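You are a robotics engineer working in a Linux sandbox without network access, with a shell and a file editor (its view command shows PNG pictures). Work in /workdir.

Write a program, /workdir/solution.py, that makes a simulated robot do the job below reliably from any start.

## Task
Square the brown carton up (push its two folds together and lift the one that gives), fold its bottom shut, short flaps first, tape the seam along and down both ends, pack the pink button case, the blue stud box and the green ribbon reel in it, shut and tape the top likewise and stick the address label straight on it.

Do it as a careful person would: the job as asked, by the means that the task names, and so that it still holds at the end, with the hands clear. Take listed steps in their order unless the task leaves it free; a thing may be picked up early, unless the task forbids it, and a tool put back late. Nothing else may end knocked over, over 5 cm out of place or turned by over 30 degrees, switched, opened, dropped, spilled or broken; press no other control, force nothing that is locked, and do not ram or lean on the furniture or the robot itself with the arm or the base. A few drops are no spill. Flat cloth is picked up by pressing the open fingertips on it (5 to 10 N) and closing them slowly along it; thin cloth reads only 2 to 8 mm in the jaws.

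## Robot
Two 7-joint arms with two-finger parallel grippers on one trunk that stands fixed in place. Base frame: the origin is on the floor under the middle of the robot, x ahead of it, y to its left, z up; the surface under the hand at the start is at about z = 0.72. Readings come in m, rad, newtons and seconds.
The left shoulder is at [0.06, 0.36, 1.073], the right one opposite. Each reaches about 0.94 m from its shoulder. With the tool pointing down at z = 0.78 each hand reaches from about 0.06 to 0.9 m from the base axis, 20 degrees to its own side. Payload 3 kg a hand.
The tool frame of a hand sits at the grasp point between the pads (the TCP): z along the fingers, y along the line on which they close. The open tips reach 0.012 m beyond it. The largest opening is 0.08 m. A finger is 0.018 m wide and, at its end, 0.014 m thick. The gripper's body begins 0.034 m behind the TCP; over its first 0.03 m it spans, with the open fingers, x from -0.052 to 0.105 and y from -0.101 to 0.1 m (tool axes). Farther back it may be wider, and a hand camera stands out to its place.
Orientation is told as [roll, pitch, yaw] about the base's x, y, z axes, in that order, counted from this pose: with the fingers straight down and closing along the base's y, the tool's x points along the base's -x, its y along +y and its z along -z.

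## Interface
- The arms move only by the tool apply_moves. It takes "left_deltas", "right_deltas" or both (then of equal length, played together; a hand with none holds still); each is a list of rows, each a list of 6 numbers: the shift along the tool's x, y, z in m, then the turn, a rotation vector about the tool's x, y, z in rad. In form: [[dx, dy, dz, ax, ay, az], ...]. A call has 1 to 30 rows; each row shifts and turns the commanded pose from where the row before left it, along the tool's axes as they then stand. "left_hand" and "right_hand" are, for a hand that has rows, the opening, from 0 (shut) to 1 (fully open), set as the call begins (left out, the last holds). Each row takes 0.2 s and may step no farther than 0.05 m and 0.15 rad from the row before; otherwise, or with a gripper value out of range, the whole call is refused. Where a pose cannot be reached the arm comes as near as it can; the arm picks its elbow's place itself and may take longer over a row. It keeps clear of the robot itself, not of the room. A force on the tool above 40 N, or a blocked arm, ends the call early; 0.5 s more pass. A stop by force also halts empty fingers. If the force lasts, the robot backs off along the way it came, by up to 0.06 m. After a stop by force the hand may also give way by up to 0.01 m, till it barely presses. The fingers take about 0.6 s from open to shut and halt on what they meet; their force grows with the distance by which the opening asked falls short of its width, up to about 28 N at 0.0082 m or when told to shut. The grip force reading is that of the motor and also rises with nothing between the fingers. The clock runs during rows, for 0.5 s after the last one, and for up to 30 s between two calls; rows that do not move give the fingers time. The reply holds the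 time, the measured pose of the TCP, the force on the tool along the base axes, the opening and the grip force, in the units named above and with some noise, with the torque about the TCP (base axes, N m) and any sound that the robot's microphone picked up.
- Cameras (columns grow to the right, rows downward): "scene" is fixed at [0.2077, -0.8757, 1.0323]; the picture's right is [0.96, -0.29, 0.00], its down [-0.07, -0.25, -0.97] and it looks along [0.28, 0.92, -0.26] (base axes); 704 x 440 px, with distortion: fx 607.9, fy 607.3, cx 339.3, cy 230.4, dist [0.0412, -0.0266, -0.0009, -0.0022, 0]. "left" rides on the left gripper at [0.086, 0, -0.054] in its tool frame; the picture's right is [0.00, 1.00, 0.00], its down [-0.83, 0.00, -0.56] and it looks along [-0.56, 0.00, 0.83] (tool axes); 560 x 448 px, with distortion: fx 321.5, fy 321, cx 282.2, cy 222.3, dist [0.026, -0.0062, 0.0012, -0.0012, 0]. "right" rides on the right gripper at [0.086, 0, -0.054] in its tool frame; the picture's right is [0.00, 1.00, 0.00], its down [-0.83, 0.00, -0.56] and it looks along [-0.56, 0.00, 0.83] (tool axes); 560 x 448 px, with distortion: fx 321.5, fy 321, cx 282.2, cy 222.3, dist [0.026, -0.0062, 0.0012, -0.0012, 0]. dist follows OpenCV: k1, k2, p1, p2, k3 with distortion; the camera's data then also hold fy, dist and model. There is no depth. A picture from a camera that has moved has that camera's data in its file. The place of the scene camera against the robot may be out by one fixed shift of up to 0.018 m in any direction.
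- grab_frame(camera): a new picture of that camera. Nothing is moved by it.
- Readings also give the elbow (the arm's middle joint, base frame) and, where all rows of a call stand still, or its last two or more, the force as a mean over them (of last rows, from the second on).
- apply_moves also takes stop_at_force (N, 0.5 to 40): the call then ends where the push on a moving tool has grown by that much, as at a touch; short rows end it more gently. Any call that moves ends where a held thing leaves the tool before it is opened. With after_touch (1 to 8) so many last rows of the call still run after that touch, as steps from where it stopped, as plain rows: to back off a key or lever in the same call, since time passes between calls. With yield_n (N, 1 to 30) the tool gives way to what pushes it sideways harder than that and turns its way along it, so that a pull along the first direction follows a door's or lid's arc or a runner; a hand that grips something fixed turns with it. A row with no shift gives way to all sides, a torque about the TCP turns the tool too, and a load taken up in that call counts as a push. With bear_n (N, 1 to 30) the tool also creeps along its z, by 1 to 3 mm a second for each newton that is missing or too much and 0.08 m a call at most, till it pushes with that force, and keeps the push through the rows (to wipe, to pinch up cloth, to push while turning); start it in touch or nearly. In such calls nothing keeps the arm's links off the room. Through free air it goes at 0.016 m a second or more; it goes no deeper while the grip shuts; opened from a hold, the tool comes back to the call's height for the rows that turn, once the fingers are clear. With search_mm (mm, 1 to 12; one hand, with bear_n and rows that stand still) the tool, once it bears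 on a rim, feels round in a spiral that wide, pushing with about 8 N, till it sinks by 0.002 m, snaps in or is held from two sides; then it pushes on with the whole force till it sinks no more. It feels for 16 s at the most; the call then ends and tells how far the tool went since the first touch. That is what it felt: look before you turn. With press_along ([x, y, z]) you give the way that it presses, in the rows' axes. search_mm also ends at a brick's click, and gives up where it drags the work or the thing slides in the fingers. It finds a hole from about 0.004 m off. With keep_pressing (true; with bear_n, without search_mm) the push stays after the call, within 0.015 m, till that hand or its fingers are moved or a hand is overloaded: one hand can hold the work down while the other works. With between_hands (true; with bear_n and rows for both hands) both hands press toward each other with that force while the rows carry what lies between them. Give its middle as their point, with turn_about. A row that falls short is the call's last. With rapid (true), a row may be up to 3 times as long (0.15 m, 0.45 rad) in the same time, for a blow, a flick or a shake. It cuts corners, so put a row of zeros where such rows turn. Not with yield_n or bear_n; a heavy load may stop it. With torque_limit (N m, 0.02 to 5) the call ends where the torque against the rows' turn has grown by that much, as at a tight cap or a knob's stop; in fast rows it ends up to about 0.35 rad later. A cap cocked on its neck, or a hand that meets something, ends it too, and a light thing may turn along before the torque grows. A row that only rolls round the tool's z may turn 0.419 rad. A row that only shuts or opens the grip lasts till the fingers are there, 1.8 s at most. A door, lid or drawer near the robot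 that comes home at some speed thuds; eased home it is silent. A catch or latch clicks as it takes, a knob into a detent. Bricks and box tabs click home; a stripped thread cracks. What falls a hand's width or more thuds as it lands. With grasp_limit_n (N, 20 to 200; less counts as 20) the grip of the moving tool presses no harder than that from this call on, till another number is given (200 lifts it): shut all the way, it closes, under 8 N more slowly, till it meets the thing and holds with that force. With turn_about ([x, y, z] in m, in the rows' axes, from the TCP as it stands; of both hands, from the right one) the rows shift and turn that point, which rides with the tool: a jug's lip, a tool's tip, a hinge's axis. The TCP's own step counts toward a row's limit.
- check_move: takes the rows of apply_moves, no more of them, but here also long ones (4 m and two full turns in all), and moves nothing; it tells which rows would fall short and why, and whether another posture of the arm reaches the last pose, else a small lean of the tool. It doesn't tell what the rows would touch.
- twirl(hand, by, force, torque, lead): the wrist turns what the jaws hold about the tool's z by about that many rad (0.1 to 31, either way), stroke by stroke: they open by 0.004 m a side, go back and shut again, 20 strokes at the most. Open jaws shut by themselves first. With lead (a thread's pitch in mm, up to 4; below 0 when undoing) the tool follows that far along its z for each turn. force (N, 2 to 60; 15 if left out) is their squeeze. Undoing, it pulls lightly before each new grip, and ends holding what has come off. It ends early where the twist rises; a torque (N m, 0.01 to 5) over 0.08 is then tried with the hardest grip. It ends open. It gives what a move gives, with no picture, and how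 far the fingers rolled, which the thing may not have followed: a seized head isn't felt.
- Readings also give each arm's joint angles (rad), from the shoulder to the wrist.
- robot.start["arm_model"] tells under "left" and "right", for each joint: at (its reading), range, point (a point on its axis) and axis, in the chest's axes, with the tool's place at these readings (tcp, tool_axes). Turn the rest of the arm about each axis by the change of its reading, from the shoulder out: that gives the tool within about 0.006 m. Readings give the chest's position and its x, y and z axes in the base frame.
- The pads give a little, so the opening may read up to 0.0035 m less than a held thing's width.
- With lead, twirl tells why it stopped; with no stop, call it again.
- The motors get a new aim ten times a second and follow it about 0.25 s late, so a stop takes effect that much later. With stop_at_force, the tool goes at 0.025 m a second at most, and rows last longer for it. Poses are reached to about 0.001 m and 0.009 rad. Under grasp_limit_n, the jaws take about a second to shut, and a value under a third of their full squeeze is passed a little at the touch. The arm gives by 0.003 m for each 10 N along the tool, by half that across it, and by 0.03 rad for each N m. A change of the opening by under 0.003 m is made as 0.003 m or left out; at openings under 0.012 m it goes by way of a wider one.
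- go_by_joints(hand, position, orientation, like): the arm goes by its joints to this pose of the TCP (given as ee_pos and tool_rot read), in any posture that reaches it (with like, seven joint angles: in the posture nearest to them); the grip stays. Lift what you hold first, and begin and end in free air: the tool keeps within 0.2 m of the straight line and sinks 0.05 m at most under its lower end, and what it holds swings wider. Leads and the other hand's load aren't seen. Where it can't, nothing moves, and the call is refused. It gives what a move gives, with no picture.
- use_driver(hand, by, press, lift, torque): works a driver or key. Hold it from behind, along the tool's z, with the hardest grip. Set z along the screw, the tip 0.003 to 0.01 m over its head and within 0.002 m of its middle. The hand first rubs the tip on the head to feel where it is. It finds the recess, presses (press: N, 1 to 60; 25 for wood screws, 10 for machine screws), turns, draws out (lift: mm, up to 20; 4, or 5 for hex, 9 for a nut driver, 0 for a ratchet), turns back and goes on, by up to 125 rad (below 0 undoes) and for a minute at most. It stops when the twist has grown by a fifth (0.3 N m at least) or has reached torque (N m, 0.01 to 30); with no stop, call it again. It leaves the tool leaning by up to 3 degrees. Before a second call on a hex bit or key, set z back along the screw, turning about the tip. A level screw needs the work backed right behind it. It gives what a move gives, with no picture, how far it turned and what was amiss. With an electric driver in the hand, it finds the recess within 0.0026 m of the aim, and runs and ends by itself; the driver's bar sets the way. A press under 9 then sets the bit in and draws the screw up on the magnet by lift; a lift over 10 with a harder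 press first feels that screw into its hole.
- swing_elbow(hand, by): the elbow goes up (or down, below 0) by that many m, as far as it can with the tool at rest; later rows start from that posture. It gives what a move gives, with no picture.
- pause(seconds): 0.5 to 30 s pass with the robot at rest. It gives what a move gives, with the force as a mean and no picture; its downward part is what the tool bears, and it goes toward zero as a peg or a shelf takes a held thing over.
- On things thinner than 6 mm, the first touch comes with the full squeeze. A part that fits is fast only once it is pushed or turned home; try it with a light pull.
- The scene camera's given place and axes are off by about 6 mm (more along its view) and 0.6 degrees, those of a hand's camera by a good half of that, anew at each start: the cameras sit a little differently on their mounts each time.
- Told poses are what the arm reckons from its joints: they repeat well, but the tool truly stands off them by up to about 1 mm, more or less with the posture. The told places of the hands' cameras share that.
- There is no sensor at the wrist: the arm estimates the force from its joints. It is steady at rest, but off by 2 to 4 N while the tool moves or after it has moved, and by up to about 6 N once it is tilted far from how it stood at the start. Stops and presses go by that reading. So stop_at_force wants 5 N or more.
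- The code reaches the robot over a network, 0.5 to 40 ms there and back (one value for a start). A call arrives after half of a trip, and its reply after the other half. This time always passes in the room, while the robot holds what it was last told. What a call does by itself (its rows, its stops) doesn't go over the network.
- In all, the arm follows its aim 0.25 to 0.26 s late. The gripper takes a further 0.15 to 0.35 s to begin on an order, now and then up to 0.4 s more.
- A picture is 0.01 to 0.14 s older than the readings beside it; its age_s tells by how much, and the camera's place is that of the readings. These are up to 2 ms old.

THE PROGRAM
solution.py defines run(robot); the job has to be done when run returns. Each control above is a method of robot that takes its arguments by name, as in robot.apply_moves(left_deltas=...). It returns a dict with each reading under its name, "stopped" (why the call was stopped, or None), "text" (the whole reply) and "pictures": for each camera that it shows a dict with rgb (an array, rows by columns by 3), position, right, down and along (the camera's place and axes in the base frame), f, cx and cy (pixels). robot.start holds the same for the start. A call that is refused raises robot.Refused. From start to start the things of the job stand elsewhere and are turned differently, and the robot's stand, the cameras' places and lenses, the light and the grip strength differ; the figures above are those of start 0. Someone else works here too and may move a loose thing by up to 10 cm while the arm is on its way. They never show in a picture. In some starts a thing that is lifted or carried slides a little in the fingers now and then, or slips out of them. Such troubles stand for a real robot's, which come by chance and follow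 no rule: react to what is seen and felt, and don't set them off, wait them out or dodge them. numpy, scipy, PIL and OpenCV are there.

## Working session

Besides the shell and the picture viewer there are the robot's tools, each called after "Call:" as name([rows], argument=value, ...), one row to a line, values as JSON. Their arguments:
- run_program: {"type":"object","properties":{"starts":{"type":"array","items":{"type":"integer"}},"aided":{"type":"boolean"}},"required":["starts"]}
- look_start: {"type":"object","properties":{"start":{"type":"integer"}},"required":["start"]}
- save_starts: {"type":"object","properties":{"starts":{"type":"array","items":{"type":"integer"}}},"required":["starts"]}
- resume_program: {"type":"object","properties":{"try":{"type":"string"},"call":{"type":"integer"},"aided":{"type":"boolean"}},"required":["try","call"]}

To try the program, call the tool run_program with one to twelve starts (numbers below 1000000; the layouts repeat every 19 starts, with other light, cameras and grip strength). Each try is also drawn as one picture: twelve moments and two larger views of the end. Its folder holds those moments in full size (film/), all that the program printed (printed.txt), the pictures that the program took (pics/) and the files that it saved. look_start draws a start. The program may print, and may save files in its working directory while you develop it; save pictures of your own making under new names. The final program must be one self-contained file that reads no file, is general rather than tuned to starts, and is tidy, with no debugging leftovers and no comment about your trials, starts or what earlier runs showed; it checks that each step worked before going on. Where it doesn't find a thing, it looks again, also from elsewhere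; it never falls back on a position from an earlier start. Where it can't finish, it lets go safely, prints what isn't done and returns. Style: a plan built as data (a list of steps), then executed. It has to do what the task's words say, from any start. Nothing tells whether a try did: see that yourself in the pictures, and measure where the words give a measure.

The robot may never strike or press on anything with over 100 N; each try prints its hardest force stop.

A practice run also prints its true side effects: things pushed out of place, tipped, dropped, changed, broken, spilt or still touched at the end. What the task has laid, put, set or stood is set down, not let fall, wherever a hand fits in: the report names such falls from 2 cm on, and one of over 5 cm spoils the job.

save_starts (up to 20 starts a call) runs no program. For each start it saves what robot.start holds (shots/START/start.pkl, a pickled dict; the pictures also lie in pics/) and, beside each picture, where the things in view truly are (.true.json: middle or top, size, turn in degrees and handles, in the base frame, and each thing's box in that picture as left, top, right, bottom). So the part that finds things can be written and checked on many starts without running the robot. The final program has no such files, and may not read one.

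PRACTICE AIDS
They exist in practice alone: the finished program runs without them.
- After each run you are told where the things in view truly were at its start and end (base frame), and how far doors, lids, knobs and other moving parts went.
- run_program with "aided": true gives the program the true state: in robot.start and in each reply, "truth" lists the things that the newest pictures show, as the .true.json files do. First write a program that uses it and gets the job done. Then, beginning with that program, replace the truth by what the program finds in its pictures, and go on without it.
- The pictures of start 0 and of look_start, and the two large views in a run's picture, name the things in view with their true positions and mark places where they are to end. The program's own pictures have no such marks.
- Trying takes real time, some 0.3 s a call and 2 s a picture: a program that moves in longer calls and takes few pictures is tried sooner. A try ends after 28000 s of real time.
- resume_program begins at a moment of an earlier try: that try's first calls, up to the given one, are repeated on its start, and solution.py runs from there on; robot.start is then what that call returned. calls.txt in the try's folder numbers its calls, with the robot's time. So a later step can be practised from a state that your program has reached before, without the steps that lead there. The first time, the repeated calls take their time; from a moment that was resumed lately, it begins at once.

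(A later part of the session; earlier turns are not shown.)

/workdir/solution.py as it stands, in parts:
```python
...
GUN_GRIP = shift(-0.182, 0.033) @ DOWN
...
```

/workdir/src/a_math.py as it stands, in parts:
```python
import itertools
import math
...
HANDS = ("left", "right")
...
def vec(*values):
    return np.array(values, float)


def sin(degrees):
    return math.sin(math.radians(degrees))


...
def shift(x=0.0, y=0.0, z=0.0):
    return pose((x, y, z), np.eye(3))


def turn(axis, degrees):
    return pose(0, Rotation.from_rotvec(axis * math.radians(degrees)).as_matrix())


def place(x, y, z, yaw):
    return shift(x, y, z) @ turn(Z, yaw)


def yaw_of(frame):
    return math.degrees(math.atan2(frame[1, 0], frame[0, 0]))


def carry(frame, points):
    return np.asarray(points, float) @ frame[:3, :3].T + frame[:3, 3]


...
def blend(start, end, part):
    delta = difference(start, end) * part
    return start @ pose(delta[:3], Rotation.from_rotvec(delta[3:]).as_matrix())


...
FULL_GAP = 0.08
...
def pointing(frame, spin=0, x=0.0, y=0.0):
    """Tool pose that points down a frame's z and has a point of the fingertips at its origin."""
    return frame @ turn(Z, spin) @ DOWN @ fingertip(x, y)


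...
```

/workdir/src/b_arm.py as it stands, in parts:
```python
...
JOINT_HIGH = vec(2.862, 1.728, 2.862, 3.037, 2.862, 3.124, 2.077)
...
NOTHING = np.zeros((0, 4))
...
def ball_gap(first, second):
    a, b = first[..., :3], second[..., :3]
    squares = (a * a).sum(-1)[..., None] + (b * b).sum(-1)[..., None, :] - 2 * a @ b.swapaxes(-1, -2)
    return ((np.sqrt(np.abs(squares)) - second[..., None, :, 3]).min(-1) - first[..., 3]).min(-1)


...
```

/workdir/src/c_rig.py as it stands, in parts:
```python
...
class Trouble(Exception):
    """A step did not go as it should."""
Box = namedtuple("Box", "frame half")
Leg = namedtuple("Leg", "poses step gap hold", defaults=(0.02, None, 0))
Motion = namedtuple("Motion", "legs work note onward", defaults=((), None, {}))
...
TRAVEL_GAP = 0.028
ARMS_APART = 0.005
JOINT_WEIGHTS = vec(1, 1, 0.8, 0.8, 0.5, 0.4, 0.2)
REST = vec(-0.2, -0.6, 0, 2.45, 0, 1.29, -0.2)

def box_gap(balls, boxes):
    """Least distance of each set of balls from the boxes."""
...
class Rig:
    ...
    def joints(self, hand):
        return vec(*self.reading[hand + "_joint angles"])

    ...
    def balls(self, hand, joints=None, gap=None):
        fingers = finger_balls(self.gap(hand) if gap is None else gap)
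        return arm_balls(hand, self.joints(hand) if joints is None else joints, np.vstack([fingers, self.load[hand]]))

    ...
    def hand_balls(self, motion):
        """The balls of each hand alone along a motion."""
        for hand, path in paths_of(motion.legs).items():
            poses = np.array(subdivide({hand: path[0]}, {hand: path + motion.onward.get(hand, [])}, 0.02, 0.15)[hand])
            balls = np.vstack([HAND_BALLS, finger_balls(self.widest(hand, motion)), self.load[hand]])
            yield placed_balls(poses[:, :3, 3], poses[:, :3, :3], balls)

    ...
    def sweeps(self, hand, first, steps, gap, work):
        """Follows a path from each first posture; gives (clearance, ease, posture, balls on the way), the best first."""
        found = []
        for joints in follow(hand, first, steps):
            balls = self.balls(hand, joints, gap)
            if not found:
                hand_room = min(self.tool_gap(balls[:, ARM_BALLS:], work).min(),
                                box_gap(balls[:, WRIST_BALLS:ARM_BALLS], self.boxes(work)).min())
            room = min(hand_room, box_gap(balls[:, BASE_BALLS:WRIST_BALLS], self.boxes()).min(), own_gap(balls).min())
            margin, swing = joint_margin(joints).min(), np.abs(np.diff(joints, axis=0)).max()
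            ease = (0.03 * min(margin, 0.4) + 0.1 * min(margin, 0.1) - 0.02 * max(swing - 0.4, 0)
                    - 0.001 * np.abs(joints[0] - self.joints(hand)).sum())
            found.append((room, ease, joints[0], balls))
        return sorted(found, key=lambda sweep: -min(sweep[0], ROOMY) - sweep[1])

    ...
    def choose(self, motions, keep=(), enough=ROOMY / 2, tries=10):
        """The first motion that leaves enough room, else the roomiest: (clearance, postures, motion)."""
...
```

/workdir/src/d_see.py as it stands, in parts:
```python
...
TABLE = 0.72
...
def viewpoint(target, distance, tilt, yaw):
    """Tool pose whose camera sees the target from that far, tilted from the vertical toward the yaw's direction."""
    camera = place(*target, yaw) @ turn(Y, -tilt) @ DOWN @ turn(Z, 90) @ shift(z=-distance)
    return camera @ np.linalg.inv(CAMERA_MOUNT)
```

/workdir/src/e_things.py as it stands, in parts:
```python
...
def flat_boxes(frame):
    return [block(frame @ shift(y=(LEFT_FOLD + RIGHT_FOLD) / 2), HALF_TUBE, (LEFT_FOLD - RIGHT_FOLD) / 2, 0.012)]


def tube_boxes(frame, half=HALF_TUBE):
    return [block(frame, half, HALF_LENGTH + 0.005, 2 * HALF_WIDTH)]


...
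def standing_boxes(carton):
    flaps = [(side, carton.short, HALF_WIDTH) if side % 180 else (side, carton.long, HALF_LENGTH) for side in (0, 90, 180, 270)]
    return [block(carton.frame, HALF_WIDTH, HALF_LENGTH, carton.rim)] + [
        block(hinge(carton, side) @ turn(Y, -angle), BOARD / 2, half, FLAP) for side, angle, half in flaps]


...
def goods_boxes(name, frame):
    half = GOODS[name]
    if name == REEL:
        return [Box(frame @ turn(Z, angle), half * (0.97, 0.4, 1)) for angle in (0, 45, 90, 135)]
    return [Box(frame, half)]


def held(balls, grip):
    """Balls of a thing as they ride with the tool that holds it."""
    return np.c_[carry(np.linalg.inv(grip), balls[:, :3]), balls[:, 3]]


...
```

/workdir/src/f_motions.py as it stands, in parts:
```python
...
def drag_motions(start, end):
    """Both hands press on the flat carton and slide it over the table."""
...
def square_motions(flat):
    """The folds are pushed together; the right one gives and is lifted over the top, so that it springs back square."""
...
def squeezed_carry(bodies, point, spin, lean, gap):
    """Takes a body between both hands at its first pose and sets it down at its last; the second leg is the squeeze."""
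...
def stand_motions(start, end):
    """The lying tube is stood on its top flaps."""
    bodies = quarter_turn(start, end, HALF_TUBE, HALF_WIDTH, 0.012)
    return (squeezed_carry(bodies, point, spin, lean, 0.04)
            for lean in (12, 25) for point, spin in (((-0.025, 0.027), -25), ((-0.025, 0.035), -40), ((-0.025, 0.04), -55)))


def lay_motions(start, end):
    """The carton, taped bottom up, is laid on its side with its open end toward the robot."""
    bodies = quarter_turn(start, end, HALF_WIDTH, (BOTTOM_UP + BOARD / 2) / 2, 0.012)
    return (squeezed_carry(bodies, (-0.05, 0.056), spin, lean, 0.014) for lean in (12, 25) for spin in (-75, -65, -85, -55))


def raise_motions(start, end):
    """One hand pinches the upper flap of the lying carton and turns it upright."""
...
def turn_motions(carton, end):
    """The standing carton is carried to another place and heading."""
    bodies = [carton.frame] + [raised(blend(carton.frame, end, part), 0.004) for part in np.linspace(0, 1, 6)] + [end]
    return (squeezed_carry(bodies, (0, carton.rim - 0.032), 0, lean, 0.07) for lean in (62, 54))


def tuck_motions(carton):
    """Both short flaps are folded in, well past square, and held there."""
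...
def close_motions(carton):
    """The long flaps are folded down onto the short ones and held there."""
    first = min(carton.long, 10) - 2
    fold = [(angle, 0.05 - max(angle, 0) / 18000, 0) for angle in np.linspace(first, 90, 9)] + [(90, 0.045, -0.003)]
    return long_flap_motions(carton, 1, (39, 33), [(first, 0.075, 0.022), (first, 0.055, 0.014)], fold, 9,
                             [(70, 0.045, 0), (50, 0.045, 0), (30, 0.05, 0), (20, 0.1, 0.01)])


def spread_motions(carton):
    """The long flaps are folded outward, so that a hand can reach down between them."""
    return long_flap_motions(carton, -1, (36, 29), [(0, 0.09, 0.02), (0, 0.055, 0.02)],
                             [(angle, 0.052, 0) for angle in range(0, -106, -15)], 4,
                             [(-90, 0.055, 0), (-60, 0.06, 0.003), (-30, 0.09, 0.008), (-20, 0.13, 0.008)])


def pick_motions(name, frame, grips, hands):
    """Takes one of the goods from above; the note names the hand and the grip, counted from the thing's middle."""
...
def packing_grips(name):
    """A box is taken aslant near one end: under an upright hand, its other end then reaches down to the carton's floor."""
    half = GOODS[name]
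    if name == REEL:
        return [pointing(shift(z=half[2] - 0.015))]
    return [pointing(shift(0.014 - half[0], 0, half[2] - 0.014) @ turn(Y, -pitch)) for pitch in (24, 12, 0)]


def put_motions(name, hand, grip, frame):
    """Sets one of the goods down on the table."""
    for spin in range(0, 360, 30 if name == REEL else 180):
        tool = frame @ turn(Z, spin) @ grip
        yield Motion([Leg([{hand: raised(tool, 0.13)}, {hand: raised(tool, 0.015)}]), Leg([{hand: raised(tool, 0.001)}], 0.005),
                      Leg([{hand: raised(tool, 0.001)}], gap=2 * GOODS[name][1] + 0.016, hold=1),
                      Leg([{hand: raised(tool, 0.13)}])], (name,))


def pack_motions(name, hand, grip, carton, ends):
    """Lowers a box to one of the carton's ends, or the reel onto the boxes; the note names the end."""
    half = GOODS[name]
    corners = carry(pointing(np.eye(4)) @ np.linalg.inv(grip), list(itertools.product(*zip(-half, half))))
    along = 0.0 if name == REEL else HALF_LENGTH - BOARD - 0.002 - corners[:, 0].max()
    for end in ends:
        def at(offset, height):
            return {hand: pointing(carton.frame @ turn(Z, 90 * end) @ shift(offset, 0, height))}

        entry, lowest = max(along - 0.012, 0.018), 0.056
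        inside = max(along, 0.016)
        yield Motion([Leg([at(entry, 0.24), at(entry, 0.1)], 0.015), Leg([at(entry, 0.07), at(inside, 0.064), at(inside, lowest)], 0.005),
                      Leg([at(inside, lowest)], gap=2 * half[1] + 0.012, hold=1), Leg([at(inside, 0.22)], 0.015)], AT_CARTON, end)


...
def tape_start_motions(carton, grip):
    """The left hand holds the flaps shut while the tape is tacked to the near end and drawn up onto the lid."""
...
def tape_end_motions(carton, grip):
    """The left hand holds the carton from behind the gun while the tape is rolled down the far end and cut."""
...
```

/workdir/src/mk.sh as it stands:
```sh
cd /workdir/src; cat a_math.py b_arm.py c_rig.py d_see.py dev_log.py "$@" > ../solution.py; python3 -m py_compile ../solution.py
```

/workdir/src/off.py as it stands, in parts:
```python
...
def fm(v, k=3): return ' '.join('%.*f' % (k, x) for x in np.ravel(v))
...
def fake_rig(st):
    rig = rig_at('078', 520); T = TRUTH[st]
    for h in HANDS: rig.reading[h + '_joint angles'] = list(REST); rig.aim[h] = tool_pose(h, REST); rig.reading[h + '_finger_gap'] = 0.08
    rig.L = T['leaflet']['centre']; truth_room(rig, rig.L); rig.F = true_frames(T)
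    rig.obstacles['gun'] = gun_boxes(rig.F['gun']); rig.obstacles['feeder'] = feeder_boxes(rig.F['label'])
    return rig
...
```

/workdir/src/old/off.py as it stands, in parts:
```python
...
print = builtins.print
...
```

```bash
cd /workdir/src; python3 - <<'E'
s=open('c_rig.py').read()
s=s.replace('''            margin, swing = joint_margin''','''            room = min(room, ELBOW_LEVER * (JOINT_HIGH[3] - joints[:, 3].max()) - 0.004)
            margin, swing = joint_margin''')
s=s.replace("ARMS_APART = 0.005\n","ARMS_APART = 0.005\nELBOW_LEVER = 0.3\n")
s=s.replace('''Leg = namedtuple("Leg", "poses step gap hold", defaults=(0.02, None, 0))''','''Leg = namedtuple("Leg", "poses step gap hold", defaults=(0.02, None, 0))''')
open('c_rig.py','w').write(s)
s=open('f_motions.py').read()
s=s.replace('''    return (squeezed_carry(bodies, (0, carton.rim - 0.032), 0, lean, 0.07) for lean in (62, 54))''','''    return (squeezed_carry(bodies, (0, carton.rim - 0.04), spin, 62, 0.06) for spin in (25, 0, 40))''')
s=s.replace('''    return (squeezed_carry(bodies, point, spin, lean, 0.04)
            for lean in (12, 25) for point, spin in (((-0.025, 0.027), -25), ((-0.025, 0.035), -40), ((-0.025, 0.04), -55)))''','''    return (squeezed_carry(bodies, (-0.025, height), spin, lean, 0.04)
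            for lean in (12, 22) for height, spin in ((0.029, -25), (0.035, -40)))''')
s=s.replace("for lean in (12, 25) for spin in (-75, -65, -85, -55))","for lean in (12, 22) for spin in (-75, -85, -65))")
s=s.replace('''        return [pointing(shift(z=half[2] - 0.015))]''','''        return [pointing(shift(z=half[2] - 0.016) @ turn(Y, pitch)) for pitch in (0, 15, -15)]''')
s=s.replace('''def put_motions(name, hand, grip, frame):
    """Sets one of the goods down on the table."""''','''def put_motions(name, frame, hand, grip):
    """Sets one of the goods down on the table."""''')
s=s.replace("def pack_motions(name, hand, grip, carton, ends):","def pack_motions(name, carton, ends, hand, grip):")
s+='''

def look_motions(target, distance, views):
    """Views are {hand: (tilt, heading)} of cameras that look at the target."""
    for view in views:
        yield Motion([Leg([{hand: viewpoint(target, distance, *angles) for hand, angles in view.items()}], gap=FULL_GAP)])
'''
open('f_motions.py','w').write(s)
E
cat > g_layout.py <<'E'


# ---------------------------------------------------------------- choice of the places to work at

Places = namedtuple("Places", "flat work flip")
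Trial = namedtuple("Trial", "carton motions gun", defaults=(False,))
SPARE = 0.018
SPREAD = -55


def surface_points(boxes, spacing=0.02):
    """Points on the boxes' upright faces, as balls without size."""
    points = []
    for frame, half in boxes:
        grid = np.array(list(itertools.product(*(np.linspace(-1, 1, math.ceil(2 * size / spacing) + 1) for size in half))))
        points.append(carry(frame, grid[np.abs(grid[:, :2]).max(1) == 1] * half))
    return np.pad(np.vstack(points), ((0, 0), (0, 1)))


def sweep_boxes(boxes_at, start, end):
    return [box for part in np.linspace(0, 1, 5) for box in boxes_at(blend(start, end, part))]


class Planner:
    """Tries motions out on a copy of the rig, in which the arms rest and the goods are left out."""

    def __init__(self, rig):
        self.rig = copy.copy(rig)
        self.room = {name: boxes for name, boxes in rig.obstacles.items() if name not in GOODS and name != "carton"}
        self.table = self.room["table"][0]

    def attempt(self, trial, goods=None):
        rig = self.rig
        rig.obstacles = {name: boxes for name, boxes in self.room.items() if name != "gun" or not trial.gun}
        rig.obstacles.update(goods or {}, carton=trial.carton)
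        rig.load = {"left": NOTHING, "right": held(GUN_BALLS, GUN_GRIP) if trial.gun else NOTHING}
        rig.reading = {hand + "_joint angles": REST for hand in HANDS}
        rig.reading.update(left_finger_gap=FULL_GAP, right_finger_gap=HANDLE_WIDTH if trial.gun else FULL_GAP)
        room, _, motion = rig.choose(trial.motions, enough=SPARE)
        return room, motion

    def margin(self, boxes, overhang=0.0):
        """How far the boxes stay from the table's edges and from the things that are not to be moved."""
        points = surface_points(boxes)
        inside = (self.table.half[:2] - np.abs(carry(np.linalg.inv(self.table.frame), points[:, :3])[:, :2])).min()
        return min(inside + overhang, box_gap(points, [box for name in self.room if name != "table" for box in self.room[name]]))

    def best_place(self, candidates, margin_at, trials_at):
        """The first candidate with room to spare for all its trials, else the roomiest; and what sweeps over the table there."""
        best = (0.0, None, None)
        for frame in candidates:
            room, swept = min(margin_at(frame), SPARE), []
            for trial in trials_at(frame):
                if room <= best[0] + 0.001:
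                    break
                clearance, motion = self.attempt(trial)
                room = min(room, clearance)
                if motion:
                    swept += [surface_points(trial.carton)] + [balls.reshape(-1, 4) for balls in self.rig.hand_balls(motion)]
            if room > best[0] + 0.001:
                best = (room, frame, np.vstack(swept))
            if best[0] >= SPARE - 0.003:
                break
        if best[1] is None:
            raise Trouble("there is no room on the table to work in")
        return best[1:]

    @staticmethod
    def around(x, y, yaw, steps):
        """Places on the table near a preferred one, the nearest first."""
        offsets = sorted(itertools.product(range(-2, 3), repeat=3), key=lambda each: sum(abs(k) ** 1.5 for k in each))
        return [place(x + a * steps[0], y + b * steps[1], TABLE, yaw + c * steps[2]) for a, b, c in offsets]

    def work_place(self, front, middle):
        """Where the flaps are folded and taped and the goods are packed: turned a little, for the sake of the gun hand."""
        def trials(frame):
            for rim, long in ((UPRIGHT, SPREAD), (BOTTOM_UP, 0)):
                shut, opened = Standing(frame, rim, 90, 90), Standing(frame, rim, 0, long)
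                yield Trial(standing_boxes(shut), tape_start_motions(shut, GUN_GRIP), True)
                yield Trial(standing_boxes(opened), tuck_motions(opened))
                yield Trial(standing_boxes(opened._replace(short=90)), close_motions(opened))
                yield Trial(standing_boxes(shut), tape_end_motions(shut, GUN_GRIP), True)
            opened = Standing(frame, UPRIGHT, 0, 0)
            yield Trial(standing_boxes(opened), spread_motions(opened))

        x = max(front + 0.115, 0.4)
        return self.best_place(self.around(x, middle, -16 - 160 * (x - 0.4), (0.012, 0.025, 5)),
                               lambda frame: self.margin(standing_boxes(Standing(frame, UPRIGHT, 0, 0)), 0.01), trials)

    def flip_place(self, work):
        def trials(frame):
            taped, lying = Standing(frame, BOTTOM_UP, 90, 90), tube_boxes(frame, BOTTOM_UP / 2)
            yield Trial(standing_boxes(taped), lay_motions(frame, frame))
            yield Trial(lying, raise_motions(frame, work))
            yield Trial(standing_boxes(taped._replace(frame=work)), turn_motions(taped._replace(frame=work), frame))

        return self.best_place(self.around(work[0, 3] + 0.04, work[1, 3], 0, (0.02, 0.02, 4)),
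                               lambda frame: self.margin(tube_boxes(frame, 0.1)), trials)

    def flat_place(self, flat, work, front, middle):
        """Where the carton is squared: where it lies if there is room, else it is dragged."""
        def trials(frame):
            yield Trial(flat_boxes(frame), square_motions(frame))
            yield Trial(tube_boxes(frame), stand_motions(frame, work))
            if frame is not flat:
                yield Trial(sweep_boxes(flat_boxes, flat, frame), drag_motions(flat, frame))

        def margin(frame):
            return SPARE if frame is flat else self.margin(sweep_boxes(flat_boxes, blend(flat, frame, 0.3), frame), 0.06) + 0.008

        return self.best_place([flat] + self.around(max(front + 0.125, 0.39), middle + 0.06, 0, (0.02, 0.016, 7)), margin, trials)

    def places(self, flat, gun, label):
        """The three places, and the balls of all that will sweep over the table at the goods' height."""
        front = self.table.frame[0, 3] - self.table.half[0]
        middle = (gun[1, 3] + label[1, 3]) / 2 + 0.02
        work, swept_work = self.work_place(front, middle)
        flip, swept_flip = self.flip_place(work)
        squaring, swept_flat = self.flat_place(flat, work, front, middle)
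        swept = np.vstack([swept_work, swept_flip, swept_flat, surface_points(sweep_boxes(tube_boxes, squaring, work))])
        return Places(squaring, work, flip), swept[swept[:, 2] - swept[:, 3] < TABLE + 0.05]

    def reachable(self, name, frame, work, others):
        """Whether one of the goods can be taken from there once the open carton stands at the work place."""
        trial = Trial(standing_boxes(Standing(work, UPRIGHT, 0, SPREAD)), pick_motions(name, frame, packing_grips(name), HANDS))
        return self.attempt(trial, others)[0] > 0.01

    def in_the_way(self, name, frame, work, swept, others):
        return box_gap(swept, goods_boxes(name, frame)) < 0.01 or not self.reachable(name, frame, work, others)

    def free_spots(self, name, frame, work, swept, others):
        """Places where one of the goods is out of the way, the nearest first."""
        half, crowd = GOODS[name], [box for boxes in others.values() for box in boxes]
        grid = frame[:3, 3] + vec(*itertools.product(np.arange(-0.3, 0.3, 0.015), np.arange(-0.55, 0.55, 0.015), [0]))
        probes = np.pad(grid, ((0, 0), (0, 1)), constant_values=half[1])[:, None]
        fixed = [box for key in self.room if key != "table" for box in self.room[key]]
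        free = (box_gap(probes, fixed + crowd) > 0.02) & (box_gap(probes - (0, 0, 0.03, half[1]), [self.table]) < -0.01)
        grid = grid[free][ball_gap(probes[free], swept) > 0.012]
        for position in grid[np.argsort(np.linalg.norm(grid - frame[:3, 3], axis=1))]:
            for angle in (0,) if name == REEL else sorted(range(0, 180, 30), key=lambda each: abs(sin(each - yaw_of(frame)))):
                spot = place(*position, angle)
                boxes = goods_boxes(name, spot)
                if (self.margin(boxes) > 0.008 and box_gap(surface_points(boxes), crowd) > 0.028 and box_gap(swept, boxes) > 0.014
                        and self.reachable(name, spot, work, others)):
                    yield spot
E
sed -i 's/^import itertools/import copy\nimport itertools/' a_math.py
cat > /tmp/t.py <<'E'
exec(open('/workdir/src/off.py').read())
res={}
for st in range(int(sys.argv[1]),19,2):
    rig=fake_rig(st); L=np.array(rig.L[:2]); t=time.time(); P=Planner(rig); rooms=[]
    def bp(c,m,tr,f=P.best_place):
        fr,sw=f(c,m,tr); rooms.append(min(m(fr),*(P.attempt(x)[0] for x in tr(fr)))); return fr,sw
    P.best_place=bp
    try: pl,swept=P.places(rig.F['flat'],rig.F['gun'],rig.F['label'])
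    except Trouble as e: print(st,e,rooms); continue
    t1=time.time()-t; out=[]; G={n:rig.F[n] for n in GOODS}
    for n in GOODS:
        others={k:goods_boxes(k,f) for k,f in G.items() if k!=n}
        if P.in_the_way(n,G[n],pl.work,swept,others):
            sp=next(P.free_spots(n,G[n],pl.work,swept,others),None); out.append('%s %s->%s'%(n[:4],fm(G[n][:2,3]-L,2),fm(sp[:2,3]-L,2) if sp is not None else None)); G[n]=sp if sp is not None else G[n]
    print(st,fm(L,2),'%.0fs %.0fs'%(t1,time.time()-t),'|',' | '.join('%s %d'%(fm(f[:2,3]-L,2),round(yaw_of(f))) for f in pl),'' if pl.flat is rig.F['flat'] else 'drag',fm(vec(*rooms)*1000,0),out,flush=True)
E
export OMP_NUM_THREADS=1; time (timeout 550 python3 /tmp/t.py 0 > /tmp/a.txt & timeout 550 python3 /tmp/t.py 1 > /tmp/b.txt; wait); cat /tmp/a.txt /tmp/b.txt
```

```text
0 0.74 -0.21 17s 23s | -0.37 0.12 7 | -0.34 0.03 -16 | -0.30 0.03 0 drag 23 16 19 ['gree -0.14 0.17->-0.05 0.31']
2 0.73 -0.22 21s 31s | -0.38 0.15 7 | -0.33 0.06 -16 | -0.29 0.06 0 drag 20 16 14 ['blue -0.27 0.29->-0.03 0.29', 'gree -0.15 0.15->-0.15 -0.07']
4 0.79 -0.16 9s 10s | -0.39 0.09 -7 | -0.38 0.00 -19 | -0.34 0.00 0 drag 20 21 24 ['blue -0.31 0.30->-0.30 0.30', 'gree -0.14 0.17->-0.15 0.19']
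6 0.74 -0.16 6s 7s | -0.31 0.08 5 | -0.34 0.00 -16 | -0.30 0.00 0  21 16 18 ['blue -0.33 0.27->-0.32 0.36', 'gree -0.14 0.17->-0.15 0.16']
8 0.74 -0.11 11s 15s | -0.37 0.08 0 | -0.34 -0.02 -16 | -0.30 -0.02 0 drag 19 16 16 ['pink -0.44 0.26->-0.44 0.27', 'blue -0.31 0.25->-0.31 0.28', 'gree -0.17 0.01->-0.17 0.09']
10 0.79 -0.31 27s 28s | -0.39 0.08 -7 | -0.38 0.05 -19 | -0.34 0.05 0 drag 18 19 12 ['blue -0.27 0.32->-0.27 0.32', 'gree -0.19 0.12->-0.17 0.12']
12 0.84 -0.26 29s 29s | -0.36 0.09 -14 | -0.36 -0.01 -32 | -0.32 -0.01 0 drag 16 22 19 ['blue -0.27 0.28->-0.27 0.26']
14 0.74 -0.21 16s 22s | -0.37 0.12 7 | -0.34 0.03 -16 | -0.30 0.03 0 drag 23 16 19 ['blue -0.27 0.27->-0.04 0.29', 'gree -0.15 0.07->-0.15 -0.11']
16 0.74 -0.16 9s 10s | -0.35 0.10 0 | -0.34 0.01 -16 | -0.30 0.01 0 drag 22 20 18 ['pink -0.43 0.27->-0.42 0.35', 'blue -0.33 0.28->-0.30 0.30']
18 0.75 -0.24 28s 29s | -0.38 0.08 7 | -0.35 0.00 -16 | -0.35 0.00 -4 drag 19 16 19 ['pink -0.38 0.24->-0.40 0.35', 'blue -0.30 0.30->-0.33 0.28', 'gree -0.20 0.14->-0.18 0.16']
1 0.79 -0.16 7s 9s | -0.39 0.08 -7 | -0.38 0.02 -19 | -0.34 0.02 0 drag 20 23 21 ['blue -0.31 0.27->-0.29 0.27', 'gree -0.19 0.06->-0.17 0.08']
3 there is no room on the table to work in [np.float32(0.020994533), np.float64(0.01881686287598147)]
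5 0.74 -0.31 9s 12s | -0.35 0.13 0 | -0.34 0.04 -16 | -0.30 0.04 0 drag 21 20 19 ['pink -0.36 0.29->-0.40 0.31', 'blue -0.26 0.28->-0.27 0.31', 'gree -0.19 0.14->-0.17 0.21']
7 0.84 -0.20 11s 12s | -0.39 0.09 -7 | -0.36 0.03 -27 | -0.32 0.03 0 drag 20 19 15 ['blue -0.33 0.27->-0.30 0.27', 'gree -0.15 0.17->-0.15 0.17']
9 0.83 -0.26 10s 11s | -0.39 0.13 -7 | -0.36 0.07 -24 | -0.32 0.07 0 drag 23 20 24 ['pink -0.39 0.29->-0.42 0.33', 'blue -0.24 0.32->-0.24 0.32']
11 0.84 -0.21 11s 12s | -0.38 0.10 -7 | -0.36 0.04 -27 | -0.32 0.04 0 drag 20 20 26 ['pink -0.36 0.23->-0.25 0.29', 'blue -0.37 0.30->-0.42 0.32']
13 0.84 -0.26 17s 17s | -0.38 0.09 0 | -0.36 0.03 -32 | -0.32 0.03 0 drag 17 16 15 ['pink -0.43 0.25->-0.45 0.30', 'blue -0.33 0.29->-0.31 0.30']
15 0.74 -0.31 25s 32s | -0.37 0.13 0 | -0.34 0.05 -16 | -0.30 0.05 -4 drag 23 16 2 ['pink -0.42 0.29->-0.43 0.32', 'blue -0.30 0.30->-0.06 0.32', 'gree -0.17 0.10->-0.17 -0.04']
17 0.74 -0.21 20s 25s | -0.39 0.13 7 | -0.34 0.04 -16 | -0.30 0.04 0 drag 23 19 6 ['blue -0.32 0.27->-0.29 0.30', 'gree -0.17 0.08->-0.16 -0.05']
real	3m23.595s
user	5m58.921s
sys	0m1.236s
```

```bash
cd /workdir/src; wc -l *.py; cat a_math.py b_arm.py
```

```text
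  102 a_math.py
  161 b_arm.py
  310 c_rig.py
   12 d_see.py
   68 dev_log.py
   84 e_things.py
  298 f_motions.py
  145 g_layout.py
   55 off.py
 1235 total
import copy
import itertools
import math
from collections import namedtuple

import cv2
import numpy as np
from scipy.optimize import least_squares
from scipy.spatial.transform import Rotation

# ---------------------------------------------------------------- poses (4 x 4, metres and degrees)

X, Y, Z = np.eye(3)
HANDS = ("left", "right")
SIDE = {"left": 1, "right": -1}
OTHER = {"left": "right", "right": "left"}


def vec(*values):
    return np.array(values, float)


def sin(degrees):
    return math.sin(math.radians(degrees))


def cos(degrees):
    return math.cos(math.radians(degrees))


def pose(position, axes):
    result = np.eye(4)
    result[:3, :3], result[:3, 3] = axes, position
    return result


def shift(x=0.0, y=0.0, z=0.0):
    return pose((x, y, z), np.eye(3))


def turn(axis, degrees):
    return pose(0, Rotation.from_rotvec(axis * math.radians(degrees)).as_matrix())


def place(x, y, z, yaw):
    return shift(x, y, z) @ turn(Z, yaw)


def yaw_of(frame):
    return math.degrees(math.atan2(frame[1, 0], frame[0, 0]))


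def carry(frame, points):
    return np.asarray(points, float) @ frame[:3, :3].T + frame[:3, 3]


def difference(start, end):
    """Shift and rotation vector that lead from one pose to another, in the first one's axes."""
    step = np.linalg.inv(start) @ end
    return np.r_[step[:3, 3], Rotation.from_matrix(step[:3, :3]).as_rotvec()]


def blend(start, end, part):
    delta = difference(start, end) * part
    return start @ pose(delta[:3], Rotation.from_rotvec(delta[3:]).as_matrix())


def subdivide(starts, paths, step, angle):
    """Cuts the paths of one or both hands into equally many small steps."""
    result = {hand: [] for hand in paths}
    last = dict(starts)
    for index in range(max(len(path) for path in paths.values())):
        goals = {hand: path[min(index, len(path) - 1)] for hand, path in paths.items()}
        deltas = {hand: difference(last[hand], goals[hand]) for hand in paths}
        count = max(max(np.linalg.norm(d[:3]) / step, np.linalg.norm(d[3:]) / angle) for d in deltas.values())
        count = max(1, math.ceil(count - 1e-6))
        for hand, delta in deltas.items():
            for part in np.arange(1, count + 1) / count:
                result[hand].append(last[hand] @ pose(delta[:3] * part, Rotation.from_rotvec(delta[3:] * part).as_matrix()))
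        last = goals
    return result


DOWN = turn(Y, 180)
TIP = 0.012
FINGER_HALF_WIDTH = 0.009
FINGER_THICKNESS = 0.015
FULL_GAP = 0.08


def fingertip(x=0.0, y=0.0):
    """Leads from a point of the fingertips' end plane to the TCP."""
    return shift(-x, -y, -TIP)


def pointing(frame, spin=0, x=0.0, y=0.0):
    """Tool pose that points down a frame's z and has a point of the fingertips at its origin."""
    return frame @ turn(Z, spin) @ DOWN @ fingertip(x, y)


def raised(frame, height):
    return shift(z=height) @ frame


# ---------------------------------------------------------------- model of the arms

LINKS = [(0, 0, 0), (0, 0, -1), (0, 0.316, 1), (0.0825, 0, 1), (-0.0825, 0.384, -1), (0, 0, 1), (0.088, 0, 1)]
FLANGE_TO_TCP = 0.207
JOINT_LOW = vec(-2.862, -1.728, -2.862, 0.105, -2.862, -0.576, -3.648)
JOINT_HIGH = vec(2.862, 1.728, 2.862, 3.037, 2.862, 3.124, 2.077)
LINK_BALLS = [np.array(balls) for balls in (
    [(0, -.07, 0, .06), (0, -.02, 0, .06), (0, 0, -.12, .06), (0, 0, -.18, .062), (0, 0, -.26, .08)],
    [(0, 0, .02, .06), (0, 0, .07, .06), (0, -.07, .03, .055), (0, -.12, 0, .058), (0, -.17, 0, .058)],
    [(0, 0, -.06, .055), (0, 0, -.1, .058), (.04, .03, -.035, .055), (.0825, .06, 0, .053), (.0825, .02, 0, .053)],
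    [(0, 0, .02, .053), (0, 0, .06, .053), (-.04, .035, .03, .055), (-.0825, .105, 0, .058), (-.0825, .06, 0, .055)],
    [(0, 0, -.22, .056), (0, .04, -.18, .05), (0, 0, -.17, .055), (0, .05, -.13, .052), (0, .065, -.09, .05),
     (0, .075, -.05, .05), (0, .045, 0, .05), (0, .08, 0, .052)],
    [(0, 0, 0, .05), (.045, .015, 0, .05), (.088, .05, 0, .056), (.088, -.01, 0, .05)],
    [(0, 0, .075, .046), (.035, .035, .082, .028), (.048, .048, .085, .022)])]
BASE_BALLS, UPPER_ARM_BALLS, FOREARM_BALLS, WRIST_BALLS, ARM_BALLS = 5, 15, 26, 32, 35
HAND_BALLS = np.array(
    [(0, y, -.054, .021) for y in np.linspace(-.083, .083, 7)] + [(0, y, -.08, .03) for y in np.linspace(-.072, .072, 5)]
    + [(-.037, y, z, .017) for y in (-.004, .004) for z in (-.06, -.075)]
    + [(x, y, z, .015) for x, z in ((.083, -.07), (.101, -.058)) for y in (-.01, .01)] + [(.055, 0, -.095, .016)])
NOTHING = np.zeros((0, 4))


def joint_signs(hand):
    mirror = -SIDE[hand]
    return vec(mirror, 1, mirror, -1, mirror, -1, mirror), vec(0, 0, 0, 0, 0, math.pi, mirror * math.pi / 4)


def shoulder(hand):
    return vec(0.06, 0.36 * SIDE[hand], 1.073)


def hand_mount(hand):
    return turn(Z, 180 + 45 * SIDE[hand])[:3, :3]


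def link_step(index, angles):
    length, offset, twist = LINKS[index]
    tilt = np.array([[1, 0, 0], [0, 0, -twist], [0, twist, 0]]) if twist else np.eye(3)
    spin = np.zeros((len(angles), 3, 3))
    spin[:, 0, 0] = spin[:, 1, 1] = np.cos(angles)
    spin[:, 1, 0] = np.sin(angles)
    spin[:, 0, 1], spin[:, 2, 2] = -spin[:, 1, 0], 1
    return X * length + tilt[:, 2] * offset, tilt @ spin


def link_frames(hand, joints):
    """Origins and axes of the seven links and the tool, for rows of joint angles."""
    signs, zero = joint_signs(hand)
    angles = np.atleast_2d(joints) * signs + zero
    origin, axes, frames = shoulder(hand)[None], np.eye(3)[None], []
    for index in range(7):
        offset, rotation = link_step(index, angles[:, index])
        origin, axes = origin + axes @ offset + np.zeros((len(angles), 1)), axes @ rotation
        frames.append((origin, axes))
    return frames + [(origin + axes[:, :, 2] * FLANGE_TO_TCP, axes @ hand_mount(hand))]


def tool_pose(hand, joints):
    origin, axes = link_frames(hand, joints)[-1]
    return pose(origin[0], axes[0])


def finger_balls(gap):
    return np.array([(0, side * (gap / 2 + y), z, radius) for side in (-1, 1)
                     for y, z, radius in ((.007, .003, .009), (.014, -.02, .013))])


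def placed_balls(origins, axes, balls):
    result = np.empty((len(origins), len(balls), 4), np.float32)
    result[..., :3], result[..., 3] = origins[:, None] + balls[:, :3] @ axes.swapaxes(1, 2), balls[:, 3]
    return result


def arm_balls(hand, joints, extra=NOTHING):
    """Balls that enclose the arm, the hand and whatever extra rides with the tool."""
    groups = LINK_BALLS + [np.vstack([HAND_BALLS, extra])]
    return np.concatenate([placed_balls(*frame, balls) for frame, balls in zip(link_frames(hand, joints), groups)], 1)


def ball_gap(first, second):
    a, b = first[..., :3], second[..., :3]
    squares = (a * a).sum(-1)[..., None] + (b * b).sum(-1)[..., None, :] - 2 * a @ b.swapaxes(-1, -2)
    return ((np.sqrt(np.abs(squares)) - second[..., None, :, 3]).min(-1) - first[..., 3]).min(-1)


def own_gap(balls):
    """How far the wrist, the hand and its load stay from their own arm."""
    gap = ball_gap(balls[..., ARM_BALLS:, :], balls[..., :UPPER_ARM_BALLS, :])
    gap = np.minimum(gap, ball_gap(balls[..., FOREARM_BALLS:ARM_BALLS, :], balls[..., :BASE_BALLS, :]))
    load = balls[..., ARM_BALLS + len(HAND_BALLS):, :]
    return np.minimum(gap, ball_gap(load, balls[..., :FOREARM_BALLS + 2, :])) if load.shape[-2] else gap


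def joint_margin(joints):
    return np.minimum(joints - JOINT_LOW, JOINT_HIGH - joints).min(-1)


def postures(hand, target, margin=0.2, count=120):
    """All joint angles that reach a pose, sampled along the last joint."""
    signs, zero = joint_signs(hand)
    last = np.linspace(JOINT_LOW[6] + margin, JOINT_HIGH[6] - margin, count) * signs[6] + zero[6]
    offset, rotation = link_step(6, last)
    axes6 = target[:3, :3] @ hand_mount(hand).T @ rotation.transpose(0, 2, 1)
    back = shoulder(hand) - (target[:3, 3] - FLANGE_TO_TCP * target[:3, 2] - axes6 @ offset)
    upper, fore, knee = LINKS[2][1], LINKS[4][1], LINKS[3][0]
    a, b = math.hypot(upper, knee), math.hypot(fore, knee)
    found = []
    with np.errstate(invalid="ignore"):
        elbow = np.arccos((a * a + b * b - (back ** 2).sum(1)) / (2 * a * b))
        elbow += math.atan2(upper, knee) + math.atan2(fore, knee) - 2 * math.pi
        across = np.sign(knee - knee * np.cos(elbow) - upper * np.sin(elbow))
        along = knee * np.sin(elbow) - upper * np.cos(elbow) - fore
        back6 = np.einsum("nji,nj->ni", axes6, back)
        rise = np.arcsin(along / np.hypot(back6[:, 0], back6[:, 1]))
        for bend in (rise, math.pi - rise):
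            bend = (bend - np.arctan2(back6[:, 1], back6[:, 0]) + 1) % (2 * math.pi) - 1
            axes5 = axes6 @ link_step(5, bend)[1].transpose(0, 2, 1)
            back5 = np.einsum("nji,nj->ni", axes5, back)
            twist = np.arctan2(-back5[:, 1] * across, back5[:, 0] * across)
            axes3 = axes5 @ link_step(4, twist)[1].transpose(0, 2, 1) @ link_step(3, elbow)[1].transpose(0, 2, 1)
            for s in (1, -1):
                found.append(np.stack([np.arctan2(s * axes3[:, 1, 2], s * axes3[:, 0, 2]), s * np.arccos(axes3[:, 2, 2]),
                                       np.arctan2(s * axes3[:, 2, 1], -s * axes3[:, 2, 0]), elbow, twist, bend, last], 1))
    joints = (np.vstack(found) - zero) * signs
    return joints[joint_margin(joints) > margin]


def joint_step(hand, joints, target):
    """A damped least-motion step toward a pose that spares joints at their limits; gives the joints and the former error."""
    frames = link_frames(hand, joints)
    tcp, axes = frames[-1]
    spins = np.stack([frame[1][:, :, 2] for frame in frames[:7]], 1) * joint_signs(hand)[0][:, None]
    levers = tcp[:, None] - np.stack([frame[0] for frame in frames[:7]], 1)
    columns = np.concatenate([np.cross(spins, levers), spins], -1)
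    error = np.c_[target[:3, 3] - tcp, np.cross(axes.transpose(0, 2, 1), target[:3, :3].T).sum(1) / 2]
    for _ in range(2):
        change = (columns @ np.linalg.solve(columns.transpose(0, 2, 1) @ columns + 2e-5 * np.eye(6), error[..., None]))[..., 0]
        change /= np.maximum(1, np.abs(change).max(1, keepdims=True) / 0.3)
        beyond = (joints + change < JOINT_LOW + 0.03) | (joints + change > JOINT_HIGH - 0.03)
        if not beyond.any():
            break
        columns[beyond] = 0
    return joints + change, np.linalg.norm(error * (1, 1, 1, 0.2, 0.2, 0.2), axis=1)


def follow(hand, joints, path):
    """Joint angles along a path of small steps, as the arm finds them, from each first posture that gets through."""
    ways = np.array(np.atleast_2d(joints), float)[:, None]
    for target in path:
        joints, error = joint_step(hand, ways[:, -1], target)
        for _ in range(4):
            far = error > 0.004
            if far.any():
                joints[far], error[far] = joint_step(hand, joints[far], target)
        ways = np.concatenate([ways, joints[:, None]], 1)[(error <= 0.004) & (joint_margin(joints) > 0)]
        if not len(ways):
            break
    return ways
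```

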